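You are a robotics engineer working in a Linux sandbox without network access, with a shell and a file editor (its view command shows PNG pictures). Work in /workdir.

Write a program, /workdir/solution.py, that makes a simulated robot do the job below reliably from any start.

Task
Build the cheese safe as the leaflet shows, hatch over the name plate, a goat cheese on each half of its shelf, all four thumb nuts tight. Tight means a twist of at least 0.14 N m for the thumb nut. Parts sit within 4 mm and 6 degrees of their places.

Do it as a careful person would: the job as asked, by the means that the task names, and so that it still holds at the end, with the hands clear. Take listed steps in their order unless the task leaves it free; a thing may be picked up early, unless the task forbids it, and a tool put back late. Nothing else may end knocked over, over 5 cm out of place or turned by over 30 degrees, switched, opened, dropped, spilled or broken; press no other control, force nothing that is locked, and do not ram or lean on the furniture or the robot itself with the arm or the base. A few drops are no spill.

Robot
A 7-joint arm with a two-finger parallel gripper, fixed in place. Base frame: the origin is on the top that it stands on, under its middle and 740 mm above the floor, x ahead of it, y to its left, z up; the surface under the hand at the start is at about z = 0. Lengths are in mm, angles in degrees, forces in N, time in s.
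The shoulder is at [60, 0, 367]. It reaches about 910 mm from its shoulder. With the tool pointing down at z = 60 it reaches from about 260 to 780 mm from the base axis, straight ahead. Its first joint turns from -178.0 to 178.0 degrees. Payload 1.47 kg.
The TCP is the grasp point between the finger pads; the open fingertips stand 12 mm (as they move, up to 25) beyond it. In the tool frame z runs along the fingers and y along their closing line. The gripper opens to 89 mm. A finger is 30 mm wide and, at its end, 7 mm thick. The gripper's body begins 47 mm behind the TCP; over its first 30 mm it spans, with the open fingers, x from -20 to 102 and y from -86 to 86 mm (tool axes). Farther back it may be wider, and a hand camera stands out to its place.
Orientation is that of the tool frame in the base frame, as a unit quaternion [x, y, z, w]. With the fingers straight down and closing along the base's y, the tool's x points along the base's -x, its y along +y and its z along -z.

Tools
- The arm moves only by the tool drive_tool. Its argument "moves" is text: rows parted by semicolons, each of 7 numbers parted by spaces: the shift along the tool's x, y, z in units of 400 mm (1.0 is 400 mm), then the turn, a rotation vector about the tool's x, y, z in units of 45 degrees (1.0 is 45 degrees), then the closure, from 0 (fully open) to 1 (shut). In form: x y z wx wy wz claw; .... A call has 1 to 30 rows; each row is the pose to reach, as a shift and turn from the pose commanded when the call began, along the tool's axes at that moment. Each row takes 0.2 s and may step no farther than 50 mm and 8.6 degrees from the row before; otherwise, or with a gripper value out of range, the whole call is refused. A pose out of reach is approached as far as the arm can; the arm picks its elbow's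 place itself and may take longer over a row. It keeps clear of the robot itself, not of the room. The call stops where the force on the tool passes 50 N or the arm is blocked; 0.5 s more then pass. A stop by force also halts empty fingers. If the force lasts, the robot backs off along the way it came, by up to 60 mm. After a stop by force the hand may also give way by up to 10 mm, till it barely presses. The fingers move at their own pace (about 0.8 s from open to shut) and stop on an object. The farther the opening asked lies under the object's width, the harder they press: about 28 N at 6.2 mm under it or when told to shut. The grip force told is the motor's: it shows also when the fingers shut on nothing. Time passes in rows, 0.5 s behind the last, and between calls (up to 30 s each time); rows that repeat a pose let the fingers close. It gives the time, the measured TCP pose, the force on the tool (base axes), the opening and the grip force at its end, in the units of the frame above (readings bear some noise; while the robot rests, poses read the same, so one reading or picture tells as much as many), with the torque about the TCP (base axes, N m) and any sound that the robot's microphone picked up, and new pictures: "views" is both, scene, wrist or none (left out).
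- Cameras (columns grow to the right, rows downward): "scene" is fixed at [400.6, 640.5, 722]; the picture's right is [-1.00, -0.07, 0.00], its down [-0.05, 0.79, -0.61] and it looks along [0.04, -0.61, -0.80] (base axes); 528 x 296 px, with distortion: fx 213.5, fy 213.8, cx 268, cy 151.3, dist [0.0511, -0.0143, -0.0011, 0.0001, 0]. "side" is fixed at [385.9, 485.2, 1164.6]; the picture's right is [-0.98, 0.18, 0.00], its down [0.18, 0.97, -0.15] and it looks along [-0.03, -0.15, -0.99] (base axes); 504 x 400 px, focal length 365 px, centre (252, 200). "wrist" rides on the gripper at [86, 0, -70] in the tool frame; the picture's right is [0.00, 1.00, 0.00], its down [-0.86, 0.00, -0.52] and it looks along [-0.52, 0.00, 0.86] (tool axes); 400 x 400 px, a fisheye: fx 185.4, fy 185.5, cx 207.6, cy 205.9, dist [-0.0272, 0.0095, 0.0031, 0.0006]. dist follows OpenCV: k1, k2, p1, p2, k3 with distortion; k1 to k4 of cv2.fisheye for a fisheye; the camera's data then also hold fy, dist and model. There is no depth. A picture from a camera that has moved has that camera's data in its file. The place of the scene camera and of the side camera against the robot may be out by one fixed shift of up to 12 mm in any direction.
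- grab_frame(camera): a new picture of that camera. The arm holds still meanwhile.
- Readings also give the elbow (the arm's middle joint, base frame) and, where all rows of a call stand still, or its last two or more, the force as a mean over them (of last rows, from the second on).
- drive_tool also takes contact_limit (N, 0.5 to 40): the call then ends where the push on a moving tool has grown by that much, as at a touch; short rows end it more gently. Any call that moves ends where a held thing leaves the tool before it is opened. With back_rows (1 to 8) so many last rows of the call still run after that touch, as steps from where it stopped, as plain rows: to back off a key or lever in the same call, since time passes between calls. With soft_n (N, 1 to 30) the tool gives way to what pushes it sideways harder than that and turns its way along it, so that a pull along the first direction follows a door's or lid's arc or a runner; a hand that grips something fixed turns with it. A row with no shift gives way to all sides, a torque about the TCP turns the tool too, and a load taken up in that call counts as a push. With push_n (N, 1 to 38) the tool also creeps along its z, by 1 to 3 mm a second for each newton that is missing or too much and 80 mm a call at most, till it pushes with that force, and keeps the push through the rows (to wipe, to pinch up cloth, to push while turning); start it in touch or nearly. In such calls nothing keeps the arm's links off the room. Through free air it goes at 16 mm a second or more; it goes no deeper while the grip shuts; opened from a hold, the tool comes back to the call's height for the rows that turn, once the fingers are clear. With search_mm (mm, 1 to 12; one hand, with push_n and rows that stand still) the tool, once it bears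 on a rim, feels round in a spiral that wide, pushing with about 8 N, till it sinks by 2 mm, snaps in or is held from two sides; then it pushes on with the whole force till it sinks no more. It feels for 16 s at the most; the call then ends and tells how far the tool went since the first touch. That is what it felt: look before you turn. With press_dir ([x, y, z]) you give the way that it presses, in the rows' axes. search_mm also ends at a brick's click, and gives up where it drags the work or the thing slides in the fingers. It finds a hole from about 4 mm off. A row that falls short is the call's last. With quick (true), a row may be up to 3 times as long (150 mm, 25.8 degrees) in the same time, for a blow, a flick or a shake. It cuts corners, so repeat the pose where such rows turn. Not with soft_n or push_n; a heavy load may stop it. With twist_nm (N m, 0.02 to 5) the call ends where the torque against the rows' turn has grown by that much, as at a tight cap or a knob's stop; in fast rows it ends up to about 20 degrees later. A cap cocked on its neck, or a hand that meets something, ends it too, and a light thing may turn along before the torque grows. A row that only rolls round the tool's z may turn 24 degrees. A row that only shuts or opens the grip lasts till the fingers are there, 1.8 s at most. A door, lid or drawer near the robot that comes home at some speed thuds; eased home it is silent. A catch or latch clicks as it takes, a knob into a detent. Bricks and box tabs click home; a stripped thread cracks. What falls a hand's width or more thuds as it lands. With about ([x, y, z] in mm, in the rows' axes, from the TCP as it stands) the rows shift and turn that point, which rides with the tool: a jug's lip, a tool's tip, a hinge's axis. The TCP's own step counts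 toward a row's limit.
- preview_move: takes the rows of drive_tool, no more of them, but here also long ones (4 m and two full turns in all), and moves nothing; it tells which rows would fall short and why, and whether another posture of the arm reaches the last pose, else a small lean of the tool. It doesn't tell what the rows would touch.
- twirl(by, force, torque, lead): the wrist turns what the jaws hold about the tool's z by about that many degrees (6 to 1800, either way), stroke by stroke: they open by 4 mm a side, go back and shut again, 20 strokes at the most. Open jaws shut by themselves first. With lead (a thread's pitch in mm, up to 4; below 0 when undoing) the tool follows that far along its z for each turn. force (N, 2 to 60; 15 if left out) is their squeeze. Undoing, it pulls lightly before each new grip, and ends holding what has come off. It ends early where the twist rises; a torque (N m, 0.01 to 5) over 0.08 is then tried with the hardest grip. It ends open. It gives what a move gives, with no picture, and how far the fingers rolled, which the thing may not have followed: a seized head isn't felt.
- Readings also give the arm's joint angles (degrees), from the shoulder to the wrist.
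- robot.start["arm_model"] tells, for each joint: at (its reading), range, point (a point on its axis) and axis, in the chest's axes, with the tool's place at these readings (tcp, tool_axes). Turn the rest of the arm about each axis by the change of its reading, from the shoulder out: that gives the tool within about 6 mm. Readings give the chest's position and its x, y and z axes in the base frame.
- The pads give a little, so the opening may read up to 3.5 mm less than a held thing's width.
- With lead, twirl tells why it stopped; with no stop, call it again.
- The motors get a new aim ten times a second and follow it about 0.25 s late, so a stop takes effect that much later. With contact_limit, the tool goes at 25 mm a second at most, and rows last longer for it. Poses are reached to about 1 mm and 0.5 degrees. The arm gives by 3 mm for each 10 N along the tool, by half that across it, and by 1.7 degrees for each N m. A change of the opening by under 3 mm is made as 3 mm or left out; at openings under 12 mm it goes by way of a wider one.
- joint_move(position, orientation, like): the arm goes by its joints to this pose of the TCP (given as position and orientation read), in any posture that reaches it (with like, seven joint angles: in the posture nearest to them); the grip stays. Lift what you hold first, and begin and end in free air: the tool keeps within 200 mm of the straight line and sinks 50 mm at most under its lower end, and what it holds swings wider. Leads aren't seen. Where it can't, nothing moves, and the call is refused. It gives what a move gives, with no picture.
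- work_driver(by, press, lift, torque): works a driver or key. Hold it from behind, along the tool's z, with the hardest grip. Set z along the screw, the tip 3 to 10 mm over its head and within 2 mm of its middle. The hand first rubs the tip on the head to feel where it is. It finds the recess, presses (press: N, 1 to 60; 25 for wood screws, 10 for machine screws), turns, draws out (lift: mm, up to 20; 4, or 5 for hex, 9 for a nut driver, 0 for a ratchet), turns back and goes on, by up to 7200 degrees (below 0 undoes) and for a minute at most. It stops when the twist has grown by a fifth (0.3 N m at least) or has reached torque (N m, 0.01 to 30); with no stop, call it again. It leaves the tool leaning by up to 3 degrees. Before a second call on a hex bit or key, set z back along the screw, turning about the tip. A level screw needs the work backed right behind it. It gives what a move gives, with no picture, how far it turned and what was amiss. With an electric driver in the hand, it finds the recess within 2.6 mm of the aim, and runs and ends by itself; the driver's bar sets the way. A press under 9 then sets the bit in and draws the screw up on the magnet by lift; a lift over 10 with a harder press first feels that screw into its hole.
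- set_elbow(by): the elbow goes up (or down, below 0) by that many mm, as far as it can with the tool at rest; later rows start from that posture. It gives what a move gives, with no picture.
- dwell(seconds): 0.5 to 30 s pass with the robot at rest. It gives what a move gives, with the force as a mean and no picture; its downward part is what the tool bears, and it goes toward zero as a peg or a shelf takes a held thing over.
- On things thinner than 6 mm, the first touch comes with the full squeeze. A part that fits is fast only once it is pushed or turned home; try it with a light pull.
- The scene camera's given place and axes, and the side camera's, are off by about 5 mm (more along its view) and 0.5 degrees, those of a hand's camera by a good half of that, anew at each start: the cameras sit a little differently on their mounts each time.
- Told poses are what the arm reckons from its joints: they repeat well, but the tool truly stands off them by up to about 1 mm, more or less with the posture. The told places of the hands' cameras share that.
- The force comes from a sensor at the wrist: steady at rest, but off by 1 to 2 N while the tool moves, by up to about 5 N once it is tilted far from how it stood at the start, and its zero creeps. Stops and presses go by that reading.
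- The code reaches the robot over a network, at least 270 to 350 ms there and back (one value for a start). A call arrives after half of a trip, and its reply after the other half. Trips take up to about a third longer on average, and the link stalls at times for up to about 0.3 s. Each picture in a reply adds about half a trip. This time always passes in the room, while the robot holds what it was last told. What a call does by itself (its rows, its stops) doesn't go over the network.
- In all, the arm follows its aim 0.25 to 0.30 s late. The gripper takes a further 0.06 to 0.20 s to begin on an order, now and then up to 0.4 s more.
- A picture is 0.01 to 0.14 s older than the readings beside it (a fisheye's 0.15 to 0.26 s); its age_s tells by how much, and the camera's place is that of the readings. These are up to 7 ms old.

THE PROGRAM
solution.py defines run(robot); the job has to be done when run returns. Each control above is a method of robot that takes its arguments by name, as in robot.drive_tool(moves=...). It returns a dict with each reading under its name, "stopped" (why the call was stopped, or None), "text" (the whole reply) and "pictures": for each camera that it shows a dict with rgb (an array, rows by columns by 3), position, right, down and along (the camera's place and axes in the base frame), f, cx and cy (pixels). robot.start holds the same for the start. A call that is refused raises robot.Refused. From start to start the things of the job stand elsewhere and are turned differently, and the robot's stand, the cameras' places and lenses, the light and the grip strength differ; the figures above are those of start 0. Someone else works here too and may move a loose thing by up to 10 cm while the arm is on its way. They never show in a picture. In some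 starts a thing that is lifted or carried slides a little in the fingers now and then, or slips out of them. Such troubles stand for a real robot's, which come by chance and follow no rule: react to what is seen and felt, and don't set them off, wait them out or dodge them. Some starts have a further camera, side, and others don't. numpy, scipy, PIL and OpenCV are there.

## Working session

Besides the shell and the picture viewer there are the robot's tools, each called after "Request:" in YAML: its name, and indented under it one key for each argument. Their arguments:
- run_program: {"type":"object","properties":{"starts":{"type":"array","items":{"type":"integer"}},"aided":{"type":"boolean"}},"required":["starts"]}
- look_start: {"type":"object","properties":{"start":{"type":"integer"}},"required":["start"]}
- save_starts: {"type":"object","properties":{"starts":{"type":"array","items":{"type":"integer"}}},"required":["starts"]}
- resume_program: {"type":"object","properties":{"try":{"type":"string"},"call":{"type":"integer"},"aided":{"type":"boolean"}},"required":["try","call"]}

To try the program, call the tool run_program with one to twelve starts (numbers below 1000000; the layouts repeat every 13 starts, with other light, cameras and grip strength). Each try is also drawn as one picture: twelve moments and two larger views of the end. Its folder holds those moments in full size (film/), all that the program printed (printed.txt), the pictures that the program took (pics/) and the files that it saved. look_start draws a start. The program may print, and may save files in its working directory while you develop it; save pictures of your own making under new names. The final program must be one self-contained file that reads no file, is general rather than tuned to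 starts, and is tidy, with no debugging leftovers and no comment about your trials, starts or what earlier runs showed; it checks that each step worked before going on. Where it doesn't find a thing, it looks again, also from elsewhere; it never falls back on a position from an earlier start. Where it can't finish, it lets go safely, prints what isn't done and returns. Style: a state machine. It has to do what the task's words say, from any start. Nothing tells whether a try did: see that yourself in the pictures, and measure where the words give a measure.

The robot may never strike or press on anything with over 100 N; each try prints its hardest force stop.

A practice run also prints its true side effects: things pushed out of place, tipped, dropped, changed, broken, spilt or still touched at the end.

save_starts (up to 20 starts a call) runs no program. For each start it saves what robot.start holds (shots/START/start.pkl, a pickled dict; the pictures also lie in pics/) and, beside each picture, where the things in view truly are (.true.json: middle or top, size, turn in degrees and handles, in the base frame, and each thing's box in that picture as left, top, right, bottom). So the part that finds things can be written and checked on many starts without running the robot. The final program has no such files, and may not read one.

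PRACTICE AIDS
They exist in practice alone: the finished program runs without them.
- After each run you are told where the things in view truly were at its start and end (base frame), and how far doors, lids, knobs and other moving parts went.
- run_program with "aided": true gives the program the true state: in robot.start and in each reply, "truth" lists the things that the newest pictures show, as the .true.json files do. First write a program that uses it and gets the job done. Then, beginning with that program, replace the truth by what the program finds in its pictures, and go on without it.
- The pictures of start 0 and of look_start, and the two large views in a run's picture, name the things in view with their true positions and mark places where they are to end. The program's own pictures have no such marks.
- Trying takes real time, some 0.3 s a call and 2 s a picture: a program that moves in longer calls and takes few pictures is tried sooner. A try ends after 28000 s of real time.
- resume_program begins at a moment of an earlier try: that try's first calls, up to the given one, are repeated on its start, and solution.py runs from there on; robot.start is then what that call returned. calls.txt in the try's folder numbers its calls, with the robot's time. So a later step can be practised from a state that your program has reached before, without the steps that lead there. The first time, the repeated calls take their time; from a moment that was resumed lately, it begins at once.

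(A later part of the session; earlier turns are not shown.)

```bash
cd /workdir; sed -n 1,290p src/k_build.py
```

```text
# ---------------------------------------------------------------- the job

class Job:
    """A part's place on the base, and the height at which the part first meets what is built."""

    def __init__(self, name, shape, seat, meets):
        self.name, self.shape, self.seat, self.entry = name, shape, seat, meets - seat[2, 3]
        self.part = None


def leaflet_steps():
    shelf, top = DECK + SCREEN_HEIGHT, SOCKET_FLOOR + POST_HEIGHT
    upper, nuts = shelf + SHELF_PLATE, top + ROOF_PLATE
    corners = list(zip(('front left', 'front right', 'back right', 'back left'), CORNERS, range(0, 360, 90)))

    def screens(tier, z):
        return [Job(f'{tier} back screen', LONG_SCREEN, flat(0, ROD_Y, 0, z), top),
                Job(f'{tier} left screen', SHORT_SCREEN, flat(-ROD_X, 0, 90, z), top),
                Job(f'{tier} right screen', SHORT_SCREEN, flat(ROD_X, 0, 90, z), top)]

    return [[Job(f'{name} post', POST, flat(a * ROD_X, b * ROD_Y, yaw, SOCKET_FLOOR), ROD_TOP) for name, (a, b), yaw in corners],
            screens('lower', DECK),
            [Job('shelf', SHELF, shift(z=shelf), top)],
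            [Job(f'{name} cheese', CHEESE, shift(x, 0, upper), upper) for name, x in (('left', -45), ('right', 45))],
            screens('upper', upper),
            [Job('roof', ROOF, shift(z=top), ROD_TOP)],
            [Job(f'{name} nut', NUT, shift(a * ROD_X, b * ROD_Y, nuts), ROD_TOP) for name, (a, b), _ in corners],
            [Job('hatch', HATCH, shift(0, -ROD_Y, DECK), nuts + NUT_HEIGHT)]]


class Goal(namedtuple('Goal', 'job carrier seat rest entry')):
    """Where a thing is to go: `seat` is an upright frame on the carrier or the table, `rest` the thing's pose in it."""

    @property
    def frame(self):
        return self.carrier.pose @ self.seat if self.carrier else self.seat

    @property
    def place(self):
        return self.frame @ self.rest


State = enum.Enum('State', 'SURVEY INSPECT ORIENT CHOOSE LOCATE SIGHT GRASP CARRY INSERT THREAD TIGHTEN RELEASE CHECK RECOVER PARK SEEK RETIRE DONE')
SURVEY_HEIGHT = 325.0
MOST_SURVEYS, MOST_SETBACKS, MOST_TROUBLES = 6, 9, 60
TIGHT = 0.2  # N m; the task asks for 0.14


class Builder:
    """The state machine. Each state is a method that returns the next state or raises Trouble."""

    def __init__(self, robot):
        self.arm, self.room, self.steps = Arm(robot), Room(), leaflet_steps()
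        self.planner = Planner(self.arm.kinematics)
        self.thing = self.plan = self.held = None  # the thing at hand, the plan for it, and its pose in the tool's frame
        self.way = None  # the way out into free air, while the hand is down among things
        self.views, self.surveys, self.oriented = [], 0, False
        self.setbacks, self.troubles = Counter(), 0

    def run(self, state=State.SURVEY):
        while state is not State.DONE:
            checkpoint(self, state)
            try:
                state = getattr(self, state.name.lower())()
            except Trouble as trouble:
                print(f'{state.name.lower()}: {trouble}')
                self.troubles += 1
                state = State.RECOVER if self.troubles < MOST_TROUBLES else State.RETIRE

    # ---- moving and looking

    @property
    def load(self):
        """The grasp as it truly is, if something is held."""
        return None if self.held is None else self.plan.pick.grasp._replace(tool=inverse(self.held))

    def obstacles(self, without=None):
        return Obstacles([thing for thing in self.room.things + self.room.leads if thing is not without])

    def travel(self, posture):
        self.withdraw()
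        for _ in range(4):
            if self.arm.swing(self.planner.swing(self.arm.posture, posture, self.obstacles(), self.arm.opening, self.load)):
                return
        raise Trouble('the arm does not take up the planned posture')

    def withdraw(self, **options):
        """Goes out into free air, from where the tool stands, alongside the planned way."""
        if self.way:
            points = np.array(self.way.tools)[:, :3, 3]
            nearest = np.linalg.norm(points - self.arm.tool[:3, 3], axis=1).argmin()
            self.arm.move(*(shift(*point - points[nearest]) @ self.arm.tool for point in points[nearest + 1:]), **options)
            self.way = None

    def look_at(self, target, least_height, count=2, views=()):
        """The given views and more of a point, each from another side and, if that can be, with nothing in between."""
        views, screens = list(views), [thing for thing in self.room.things if thing.distance(target) > 3]

        def fresh(eye):
            return all(angle(eye - target, view.eye - target) > 24 for view in views)

        def clear(eye):
            return fresh(eye) and all(thing.distance(np.linspace(target, eye, 30)[4:]).min() > 8 for thing in screens)

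        for _ in range(count):
            postures = (self.planner.viewpoint(target, self.obstacles(), self.arm.opening, self.arm.posture, least_height, suits, self.load)
                        for suits in (clear, fresh))
            posture = next((q for q in postures if q is not None), None)
            if posture is not None:
                self.travel(posture)
                views.append(self.arm.look())
        return views

    def measure_load(self, view):
        """Finds how the thing sits in the fingers, where it may have slid or swung. Returns it as it is in the view."""
        fits, pad = [], view.tool @ shift(z=14)
        for slide, swing in ((0, 0), (0, 4), (0, -4), (5, 0), (5, 6), (5, -6), (0, 10), (0, -10), (10, 0)):
            thing = Thing(self.thing.shape, pad @ shift(z=slide) @ turn(Y, swing) @ shift(z=-14) @ self.held)
            score = fit(thing, [view], self.room.things, (6, 4, 2.5, 1.5), ((1.5, 0.6, 2), (0.9, 3, 0.9)), pad)
            fits.append((score - 0.004 * sum(apart(view.tool @ self.held, thing.pose)), thing))
        score, thing = max(fits, key=lambda pair: pair[0])
        note('in hand', round(score, 2), vp(inverse(pad) @ thing.pose @ self.plan.pick.grasp.tool @ shift(z=14)), self.arm.opening, [round(f[0], 2) for f in fits])
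        self.held = inverse(view.tool) @ thing.pose
        return thing

    def centre_nut(self):
        """Shuts the jaws on the nut crosswise once, so that the grip proper finds it on the tool's axis."""
        arm, opening, things = self.arm, self.arm.asked, self.obstacles(self.thing)
        room, sign = max((self.planner.free_roll(arm.posture, things, opening, sign), sign) for sign in (1, -1))
        note('centre', room)
        if room >= 70:
            arm.roll(sign * min(room, 90))
            arm.grip(0)
            arm.grip(opening)
            arm.roll(-sign * min(room, 90))

    def holds(self):
        grasp = self.plan.pick.grasp
        return self.arm.squeeze > 0.5 if grasp.shape is CHEESE else abs(self.arm.opening - grasp.width - 0.5) < 3

    def check_grip(self):
        if not self.holds():
            raise Trouble(f'the fingers do not hold the {self.thing.shape.name}')

    # ---- planning

    @property
    def open_jobs(self):
        """What is left of the first step that is not finished."""
        return next((jobs for step in self.steps if (jobs := [job for job in step if not job.part])), [])

    def goals(self, shape, jobs):
        return [Goal(job, self.room.one(BASE), job.seat, mirror, job.entry) for job in jobs if job.shape is shape and not job.part
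                for mirror in shape.mirrors if mirror[2, 2] > 0]

    def direct_plan(self, thing, things, goals, patience=0.5):
        return self.planner.carry(thing, fitting_grasps(thing.shape), goals, things, patience) if upright(thing) else None

    def detour(self, thing, things, goals, twice):
        """A plan that stands the thing where it has a direct plan to the goals, or that lays it down to that end."""
        shape = thing.shape
        grasps = [grasp for grasp in moving_grasps(thing) if self.planner.access(grasp, thing.pose, things)]
        options = [(self.standing_places, lambda goal: self.direct_plan(standing(shape, goal.place), things, goals, 99))]
        if twice:
            options.append((self.lying_places, lambda goal: self.detour(Thing(shape, goal.place), things, goals, False)))
        for places, useful in options if grasps else ():
            for place in places(thing)[:None if twice else 3]:
                plan = self.planner.carry(thing, grasps, place, things, 1.0 if twice else 99, useful)
                if plan:
                    return plan
        return None

    def loose_parts(self, shapes):
        built = [job.part for step in self.steps for job in step]
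        return [thing for thing in self.room.things if thing.shape in shapes and thing not in built and self.setbacks[thing] < MOST_SETBACKS]

    def shut_in(self, thing):
        """Whether a part could no longer be taken once the safe is built up to the step that wants it."""
        base, coming = self.room.one(BASE), []
        for step in self.steps:
            coming += [Thing(job.shape, base.pose @ job.seat) for job in step if not job.part]
            if step[0].shape is thing.shape:
                break
        things = Obstacles(self.room.besides(thing) + coming)
        return not any(self.planner.access(grasp, thing.pose, things) for grasp in moving_grasps(thing))

    def standing_places(self, thing):
        """Lists of goals, a list for each place, where a thing may be put down upright."""
        shape = thing.shape
        if shape in RACKED:
            rack = self.room.one(RACK)
            seats = [rack_seat(x) for x, panel in zip(RACK_SLOTS, RACKED) if panel.high[0] == shape.high[0]]
            return [[Goal(None, rack, seat, mirror, RACK_TOP - SLOT_FLOOR) for mirror in shape.mirrors] for seat in seats
                    if all(other.distance(apply(rack.pose @ seat, shape.middle)) > 0 for other in self.room.things)]
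        rests = [turn(Z, yaw) @ mirror for yaw in range(0, 360, 30) for mirror in (shape.mirrors if shape is POST else [LEVEL])]
        return [[Goal(None, None, shift(*spot), rest, 0) for rest in rests] for spot in self.room.bare_spots(shape.high[1], thing)]

    def lying_places(self, thing):
        """Lists of goals where a post or a nut may be laid down."""
        shape = thing.shape
        rests = [lying(shape, shape.high[0]) @ turn(Z, roll) for roll in range(0, 360, 90 if shape is POST else 30)]
        return [[Goal(None, None, flat(*spot[:2], yaw), rest, 0) for yaw in range(0, 360, 45) for rest in rests]
                for spot in (self.room.bare_spots(shape.radius, thing) if shape in (POST, NUT) else ())]

    def make_plan(self, thing, detours=True):
        """A plan that puts the thing in its place, or else one that brings it nearer to such a plan."""
        things, shape = self.obstacles(thing), thing.shape
        goals = self.goals(shape, self.open_jobs)
        if shape is NUT and thing.carrier:  # it stays on the rod that it is on
            goals, detours = [goal for goal in goals if apart(goal.place, thing.pose)[0] < 20], False
        plan = self.direct_plan(thing, things, goals)
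        if plan or not detours:
            return plan
        goals = goals or self.goals(shape, itertools.chain(*self.steps))
        if any(self.planner.access(grasp, goal.place, things) for grasp in fitting_grasps(shape) for goal in goals):
            return self.detour(thing, things, goals, True)
        return None

    def reroute(self, goals):
        """Plans anew to take the load, as it is held now, to the first of the goals that it can go to."""
        things = self.obstacles()
        for goal in goals:
            put = self.planner.access(self.load, goal.place, things)
            if put:
                self.plan = self.plan._replace(put=put, goal=goal)
                return True
        return False

    # ---- states

    def survey(self):
        """Looks over the whole table from two arcs."""
        arm, self.thing, self.surveys = self.arm, None, self.surveys + 1
        if self.surveys > MOST_SURVEYS:
            return State.RETIRE
        arm.grip(FULLY_OPEN)
        if not self.room.things:
            arm.move(shift(z=max(0, SURVEY_HEIGHT - arm.tool[2, 3])) @ arm.tool)
        things, views, side = self.obstacles(), [], (-1) ** self.surveys
        for radius, headings in ((340, np.arange(120, -125, -20)), (560, np.arange(-120, 145, 15))):
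            for heading in headings + 5 * (self.surveys - 1):
                tool = flat(*SHOULDER[:2], heading) @ downward((radius, 0, SURVEY_HEIGHT), 90 * side, 15)
                posture = next((q for q in arm.kinematics.postures(tool) if self.planner.room(q, things, FULLY_OPEN) > SWING_ROOM), None)
                if posture is not None:
                    self.travel(posture)
                    views.append(arm.look())
            side = -side
        if not self.room.things:
            calibrate(views)
        self.room.find_fixtures(views)
        if not all(self.room.one(shape) for shape in (BASE, ROOF, SHELF, RACK)):
            return State.SURVEY
        if not self.oriented:
            calibrate(views, [thing for thing in self.room.things if thing.shape in (BASE, ROOF, SHELF, TRAY)])
            note('mount', vp(arm.mount))
        self.room.find_leads(views)
        self.views = views
        return State.INSPECT

    def inspect(self):
        """Takes a close look at one lead."""
        lead = self.room.next_lead()
        if not lead:
            if any(len(self.room.all(shape)) < count for shape, count in SMALL_PARTS.items()):
                return State.SURVEY
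            return State.CHOOSE if self.oriented else State.ORIENT
        self.room.leads.append(lead)
        views = self.look_at(lead.middle, CRUISE if len(self.room.all(POST)) < 4 else 130)
        self.room.leads.pop()
        if views and self.room.refind(lead, views):
            self.room.things.append(lead)
        return State.INSPECT

    def orient(self):
        """Finds the side of the base with the name plate."""
        base, views = self.room.one(BASE), self.views
        for side in (1, -1, 0):
            score = name_plate_score(base, views, self.room.things)
            if abs(score) > 0.12:
                base.pose, self.oriented = base.pose @ turn(Z, 0 if score > 0 else 180), True
                return State.CHOOSE
            views = views + self.look_at(apply(base.pose, (0, 150 * side, 0)), CRUISE, 3 * abs(side))
        print('the front of the base cannot be told')
        return State.SURVEY

    def choose(self):
        """Picks the next part: one that the safe would shut in, else one that can go straight to its place, else any of the step."""
        if not self.open_jobs:
            return State.RETIRE
        parts = sorted(self.loose_parts([job.shape for job in self.open_jobs]),
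```

```bash
cd /workdir; sed -n 291,540p src/k_build.py; cat dev/hook.py dev/build.sh
```

```text
                       key=lambda thing: (self.setbacks[thing] // 3, np.linalg.norm(thing.middle - self.arm.tool[:3, 3])))
        for things, detours in ((filter(self.shut_in, self.loose_parts([SHELF, ROOF, *SMALL_PARTS])), True), (parts, False), (parts, True)):
            for self.thing in things:
                if self.make_plan(self.thing, detours):
                    return State.LOCATE
        print('no part of this step can be taken')
        return State.RETIRE

    def locate(self):
        """Measures the thing at hand from close by, and plans its move."""
        thing = self.thing
        self.views = self.look_at(thing.middle, 130)
        if not self.views or not self.room.refind(thing, self.views):
            return State.SEEK
        self.plan = self.make_plan(thing)
        if not self.plan:
            raise Trouble(f'the {thing.shape.name} cannot be taken as it lies')
        note('plan', thing.shape.name, self.plan.goal.job and self.plan.goal.job.name, 'cost %.1f' % self.plan.cost, vp(self.plan.pick.grasp.tool), self.plan.goal.place[:3, 3].round())
        return State.SIGHT if thing.shape is ROOF and self.plan.goal.job else State.GRASP

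    def sight(self):
        """Measures the safe from where the hand will hold the roof, which then hides it."""
        arm, goal, way = self.arm, self.plan.goal, self.plan.put.loaded
        if not self.room.refind(goal.carrier, self.look_at(goal.carrier.middle, CRUISE)):
            raise Trouble('the base is not where it was')
        if apart(goal.place, self.plan.put.place)[0] > 8:
            return State.LOCATE
        arm.grip(self.plan.pick.grasp.opening)
        self.travel(way.posture)
        self.way = way
        arm.move(*way.tools[:1:-1])
        before = goal.carrier.pose
        score = fit(goal.carrier, [arm.look()], self.room.things, (3, 2, 1.5, 1.5), MEASURED)
        note('sight', round(score, 2), vp(inverse(before) @ goal.carrier.pose))
        return State.GRASP

    def grasp(self):
        """Goes down to the thing, takes a last look at it, grips it and lifts it."""
        arm, thing, pick = self.arm, self.thing, self.plan.pick
        grasp = pick.grasp
        arm.grip(grasp.opening)
        self.travel(pick.empty.posture)
        self.way = pick.empty
        arm.move(*pick.empty.tools[:2:-1])
        view = arm.look()
        if thing.carrier:
            fit(thing, [view] + self.views, self.room.things, (3, 2, 1.5), SEATED, thing.pose)
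        else:
            settle(thing, [view, view] + self.views, self.room.things, (3, 2, 1.5))
        score = support(thing, [view], self.room.things, 1.5)
        note('last look', round(score, 2), np.round(apart(thing.pose, pick.place), 1))
        if score < 0.8 * SEEN[thing.shape] or apart(thing.pose, pick.place)[0] > 8:
            raise Trouble(f'the {thing.shape.name} is not where it was')
        tool = thing.pose @ grasp.tool
        arm.move(shift(*0.9 * (pick.empty.tools[3] - pick.empty.tools[0])[:3, 3]) @ tool)
        if not arm.attempt(tool, step=4, contact_limit=5):
            raise Trouble(f'the fingers met something at the {thing.shape.name}')
        if thing.shape is NUT and self.plan.goal.job and not thing.carrier:
            self.centre_nut()
        zero = arm.wrench
        for opening in (54.6, 51.4, 48.2) if thing.shape is CHEESE else (0,):
            arm.grip(opening)
            if arm.squeeze > 2:
                break
        note('grip', arm.opening, arm.squeeze, (arm.wrench - zero).round(2))
        if thing.shape is NUT and abs(arm.opening - 16) < 1.5:
            thing.pose = thing.pose @ about(NUT.middle, turn(X, 180))
            raise Trouble('the nut has its neck where its head was taken to be')
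        self.check_grip()
        self.held, self.way = inverse(grasp.tool), pick.loaded
        self.room.things.remove(thing)
        arm.move(arm.tool @ twist(arm.deflection((arm.wrench - zero) * (1, 1, 0, 0, 0, 0))))
        if thing.shape is NUT and thing.carrier:
            return State.THREAD
        self.withdraw(step=12)
        self.check_grip()
        return State.CARRY

    def carry(self):
        """Brings the thing to a hover over its goal, measuring both as it comes near."""
        arm, goal, put, shape = self.arm, self.plan.goal, self.plan.put, self.thing.shape
        self.travel(put.loaded.posture)
        hover = goal.entry + HOVER + UNSEEN_SLIDE * (shape is NUT)
        for reaches in ((6, 4, 3, 2), (3, 2, 1.5), (2, 1.5)):
            self.check_grip()
            view = arm.look()
            load = Thing(NUT, view.tool @ self.held) if shape is NUT else self.measure_load(view)
            if goal.carrier and shape is not ROOF:
                before = goal.carrier.pose
                score = fit(goal.carrier, [view], self.room.things + [load], reaches, MEASURED)
                note('carrier', round(score, 2), vp(inverse(before) @ goal.carrier.pose))
                if score < SEEN[goal.carrier.shape] and not self.room.refind(goal.carrier, self.look_at(goal.carrier.middle, CRUISE)):
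                    raise Trouble(f'the {goal.carrier.shape.name} is not where it was')
            tool = goal.place @ inverse(self.held)
            if np.any(np.greater(apart(tool, put.loaded.tools[0]), (8, 4))) or not np.array_equal(arm.tool, view.tool):
                self.withdraw()
                if not self.reroute([goal]):
                    raise Trouble(f'the {shape.name} cannot go to its place as it is held')
                self.setbacks[self.thing] += 0.5
                return State.CARRY if self.setbacks[self.thing] < MOST_SETBACKS else State.PARK
            target, self.way = shift(z=hover) @ tool, put.loaded
            off = apart(arm.tool, target)[0]
            rises = [(T - put.loaded.tools[0])[:3, 3] for T in put.loaded.tools[::-1]]
            arm.move(*[shift(*rise) @ tool for rise in rises if hover + 5 < rise[2] < arm.tool[2, 3] - tool[2, 3] + 5], target, step=15)
            if off < 2.5:
                break
        return State.THREAD if shape is NUT and goal.job else State.INSERT

    def insert(self):
        arm, goal, thing = self.arm, self.plan.goal, self.thing
        feeler = Feeler(arm, self.held @ inverse(goal.rest), goal.frame)
        seated = seat(feeler, thing.shape, goal)
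        note('seat', seated, 'height %.1f' % feeler.height, vp(feeler.offset), feeler.force.round(1))
        if not seated:
            raise Trouble(f'the {thing.shape.name} does not go in')
        self.check_grip()
        feeler.unload()
        return State.RELEASE

    def thread(self):
        """Starts the nut on its rod."""
        arm, goal = self.arm, self.plan.goal
        feeler = Feeler(arm, self.held @ inverse(goal.rest), goal.frame)
        if not start_nut(feeler, *(self.planner.free_roll(arm.posture, self.obstacles(), arm.opening, sign) for sign in (-1, 1))):
            raise Trouble('the thread does not take the nut')
        feeler.unload()
        return State.TIGHTEN

    def tighten(self):
        """Runs the nut down its rod, then feels whether it takes the twist."""
        arm, top = self.arm, self.arm.tool[2, 3]
        for _ in range(4):
            arm.twirl(by=1800, force=20, torque=TIGHT, lead=PITCH)
            note('twirl', arm.tool[:3, 3], arm.posture, arm.wrench, top - arm.tool[2, 3])
            if arm.stopped:
                break
        arm.grip(0)
        self.check_grip()
        zero, twisted = arm.wrench, 0
        for _ in range(8):
            arm.roll(0.5)
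            twisted = (zero - arm.wrench)[3:] @ arm.tool[:3, 2]
            note('twist', arm.opening, (arm.wrench - zero).round(3))
            if twisted > 0.85 * TIGHT:
                return State.RELEASE
        raise Trouble('the nut does not get tight')

    def release(self):
        goal, thing, put = self.plan.goal, self.thing, self.plan.put
        self.held, self.way = None, put.empty
        thing.pose, thing.carrier = standing(thing.shape, goal.place).pose, goal.carrier
        self.room.things.append(thing)
        self.arm.grip(put.grasp.opening)
        self.withdraw()
        if goal.job:
            return State.CHECK
        self.setbacks[thing] += 1
        return State.LOCATE if self.setbacks[thing] < MOST_SETBACKS else State.CHOOSE

    def check(self):
        """Looks whether the part has stayed in its place; if in doubt, from more sides."""
        thing, job, views = self.thing, self.plan.goal.job, [self.arm.look()]
        for more in (0, 2):
            views = self.look_at(thing.middle, CRUISE, more, views)
            if self.room.in_place(thing, views):
                job.part = thing
                return State.CHOOSE
        raise Trouble(f'the {job.name} is not in its place')

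    def recover(self):
        """Backs the hand out. What it still holds is tried again or put down, what it has lost is looked for."""
        arm, thing = self.arm, self.thing
        self.setbacks[thing] += 1
        arm.move(arm.tool)
        if self.held is not None and self.holds():
            if self.way and not arm.attempt(shift(z=8) @ arm.tool, step=1, contact_limit=8) and thing.shape is NUT:
                return State.RELEASE
            self.withdraw(step=8)
            return State.CARRY if self.setbacks[thing] % 3 >= 1 else State.PARK
        lost = self.held is not None
        if lost:
            self.drop()
        if self.way:
            arm.grip(max(arm.opening, self.plan.pick.grasp.opening))
            self.withdraw(step=8)
        return State.SEEK if lost else State.CHOOSE if thing and self.oriented else State.INSPECT

    def drop(self):
        """Takes a lost load to be back where it came from, in its goal, or else on the table under the hand."""
        thing, plan, here = self.thing, self.plan, self.arm.tool @ self.held
        if np.linalg.norm((here - plan.pick.place)[:2, 3]) < 30:
            thing.pose = plan.pick.place
        elif np.linalg.norm((here - plan.goal.place)[:2, 3]) < 30:
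            thing.pose, thing.carrier = standing(thing.shape, plan.goal.place).pose, plan.goal.carrier
        else:
            thing.pose, thing.carrier = shift(*(here - plan.pick.place)[:2, 3]) @ plan.pick.place, None
        self.room.things.append(thing)
        self.held = None

    def park(self):
        """Plans to put the load down, so that it can be taken anew."""
        thing = self.thing
        places = self.standing_places(thing) + self.lying_places(thing)
        if thing.shape in (ROOF, SHELF):
            places.append([Goal(None, None, levelled(self.plan.pick.place), LEVEL, 0)])
        if self.setbacks[thing] < 2 * MOST_SETBACKS and self.reroute(itertools.chain(*places)):
            return State.CARRY
        return State.RETIRE

    def seek(self):
        """Looks from higher up for a thing that is not where it was; failing that, over the whole table."""
        thing = self.thing
        self.setbacks[thing] += 0.5
        views = self.look_at(thing.middle, CRUISE, 3)
        if views and self.room.refind(thing, views):
            return State.CHOOSE
        if views and thing.carrier and thing.shape not in RACKED:
            thing.carrier = None
            if self.room.refind(thing, views):
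                return State.CHOOSE
        print(f'the {thing.shape.name} is lost from sight')
        self.room.things.remove(thing)
        return State.SURVEY

    def retire(self):
        """Lets go, takes the hand away and says how things stand."""
        arm = self.arm
        try:
            if self.held is not None:
                arm.attempt(shift(z=-lowest(arm.tool, arm.opening, self.load)) @ arm.tool, step=4, contact_limit=3)
                arm.grip(self.plan.pick.grasp.opening)
                self.held, self.way = None, None
                arm.move(arm.tool @ shift(z=-BACK_OFF))
            self.withdraw()
            arm.attempt(shift(z=max(0, CRUISE + 60 - lowest(arm.tool, arm.opening))) @ arm.tool)
        except Trouble as trouble:
            print(f'retire: {trouble}')
        undone = [job.name for step in self.steps for job in step if not job.part]
        print('not done: ' + ', '.join(undone) if undone else 'the cheese safe is built')
        return State.DONE


def standing(shape, T):
    """The thing at that pose, with a post's z axis taken upward."""
    return Thing(shape, T @ POST.mirrors[1] if shape is POST and T[2, 2] < -0.5 else T)


def run(robot):
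    Builder(robot).run()


# ================= development hook (not part of the final program)
import pickle, os, time, sys, json
np.set_printoptions(precision=2, suppress=True, linewidth=200)
SHAPES = {k: v for k, v in list(globals().items()) if isinstance(v, Shape)}
DEV = dict(calls=0, clock=0, folder=os.getcwd(), t0=time.process_time(), log=[], pics={}, truth={})
def vp(T):
    v = untwist(T); return np.r_[v[:3], np.degrees(v[3:])].round(2)
def fmt(a):
    if isinstance(a, (list, tuple, np.ndarray)): return '(' + ' '.join(fmt(x) for x in a) + ')'
    return '%g' % round(float(a), 2) if isinstance(a, (float, np.floating)) else str(a)
def note(*a): print('  [%d]' % DEV['calls'], *map(fmt, a))
class Proxy:
    def __init__(s, robot): s.r, s.start, s.Refused = robot, robot.start, robot.Refused
    def __getattr__(s, name):
        def call(**kw):
            DEV['calls'] += 1
            try: d = getattr(s.r, name)(**kw)
            except s.r.Refused as e:
                DEV['log'].append((DEV['calls'], name, kw, str(e))); raise
            DEV['clock'] = d.get('clock', DEV['clock'])
            for c in d.get('pictures', {}).values(): c['call'] = DEV['calls']
            DEV['log'].append((DEV['calls'], name, kw, {k: v for k, v in d.items() if k != 'pictures'}))
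            t = d.get('text', '')
            for line in t.split('\n'):
                if 'sound' in line.lower(): note('!!', line[:100])
            if d.get('stopped'): note('stopped', name, d['stopped'][:110])
            return d
        return call
_view_init = View.__init__
def _init(self, picture, opening, mount):
    _view_init(self, picture, opening, mount); self.source = picture.get('source') or (RUN_TAG, picture.get('call'))
    DEV['pics'][self.source[1]] = opening
View.__init__ = _init
@functools.cache
def picture_index(tag):
    import glob
    folder = os.path.dirname(glob.glob('/workdir/runs/*/tag_' + tag)[0])
    calls = [c for c, name, kw, d in pickle.load(open(folder + '/log.pkl', 'rb'))[0] if name == 'grab_frame']
    files = sorted(glob.glob(folder + '/pics/*_wrist.png'), key=lambda f: int(os.path.basename(f).split('_')[0]))
    return dict(zip(calls, files[-len(calls):]))
def find_picture(source):
    f = picture_index(source[0])[source[1]]
    c = json.load(open(f[:-3] + 'json')); c['rgb'] = cv2.imread(f)[:, :, ::-1]; c['source'] = source; return c
class Saver(pickle.Pickler):
    def persistent_id(s, o):
        if isinstance(o, Shape): return next((('shape', k) for k, v in SHAPES.items() if v is o), None)
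        if isinstance(o, View): return ('view', o.source, o.opening)
        if isinstance(o, Maps): return ('maps', [(v.source, v.opening) for v in o.views], o.origin + (o.size - 1) / 2 * o.step, o.size * o.step / 2 - 0.01, o.step)
        if isinstance(o, Proxy): return ('robot',)
        if isinstance(o, type) and o.__name__ in globals(): return ('class', o.__name__)
        if o is s.mount: return ('mount',)
class Loader(pickle.Unpickler):
    def persistent_load(s, i):
        def view(source, opening):
            if source not in s.cache: s.cache[source] = View(find_picture(source), opening, s.mount)
            return s.cache[source]
        if i[0] == 'shape': return SHAPES[i[1]]
        if i[0] == 'class': return globals()[i[1]]
        if i[0] == 'view': return view(*i[1:])
        if i[0] == 'maps': return Maps([view(*v) for v in i[1]], *i[2:])
        return s.robot if i[0] == 'robot' else s.mount
def save_state(b, state, path):
    with open(path, 'wb') as f:
        pickle.dump((b.arm.mount, state.name, DEV['calls']), f); s = Saver(f); s.mount = b.arm.mount; s.dump(b)
def load_state(path, robot=None):
    with open(path, 'rb') as f:
        mount, state, DEV['calls'] = pickle.load(f); s = Loader(f); s.mount, s.robot, s.cache = mount, robot, {}
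        return s.load(), State[state]
def checkpoint(b, state):
    if not RUN_TAG: return
    print('%s call %d t %.0f cpu %.0f' % (state.name, DEV['calls'], DEV['clock'], time.process_time() - DEV['t0']), flush=True)
    os.makedirs('st', exist_ok=True); save_state(b, state, 'st/%d_%s.pkl' % (DEV['calls'], state.name))
    if STOP(b, state): raise SystemExit
RUN_TAG, RESUME = None, {}
def STOP(b, state): return False
def run(robot):
    global RUN_TAG
    import glob, io, contextlib, traceback
    robot = Proxy(robot)
    out = open('trace.txt', 'w', buffering=1)
    RUN_TAG = 'x%d_%d' % (time.time_ns(), os.getpid())
    open('tag_' + RUN_TAG, 'w').close()
    with contextlib.redirect_stdout(out):
        try:
            if 'arm_model' in robot.start and not RESUME: Builder(robot).run()
            else:
                path = RESUME['path'] if 'path' in RESUME else min(RESUME['paths'], key=lambda p: np.linalg.norm(load_state(p)[0].arm.posture - robot.start['joint angles']))
                b, state = load_state(path, robot); b.run(State[RESUME['state']] if 'state' in RESUME else state)
        except SystemExit: pass
        except Exception: traceback.print_exc(file=out)
    pickle.dump((DEV['log'], DEV['pics']), open('log.pkl', 'wb')); out.close()
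    L = open('trace.txt').read().split('\n')
    import resource
    print('\n'.join([l[:110] for l in L[:-3] if l[:1].islower()][-4:] + [l[:110] for l in L[-3:]]), resource.getrusage(0).ru_maxrss // 1000, 'MB')
def skipping():
    _choose = Builder.choose
    def choose(s):
        st = _choose(s)
        if st is State.RETIRE and s.open_jobs:
            for j in s.open_jobs: j.part = True; print('skipped', j.name)
            return State.CHOOSE
        return st
    Builder.choose = choose
def only(*keep):
    global leaflet_steps
    _steps = leaflet_steps
    leaflet_steps = lambda: [s for i, s in enumerate(_steps()) if i in keep]
#!/bin/bash
# development build: sources + hook + optional extra python text
cd /workdir; cat src/*.py dev/hook.py > solution.py; echo "$1" >> solution.py; python -c "import ast;ast.parse(open('solution.py').read())"
```

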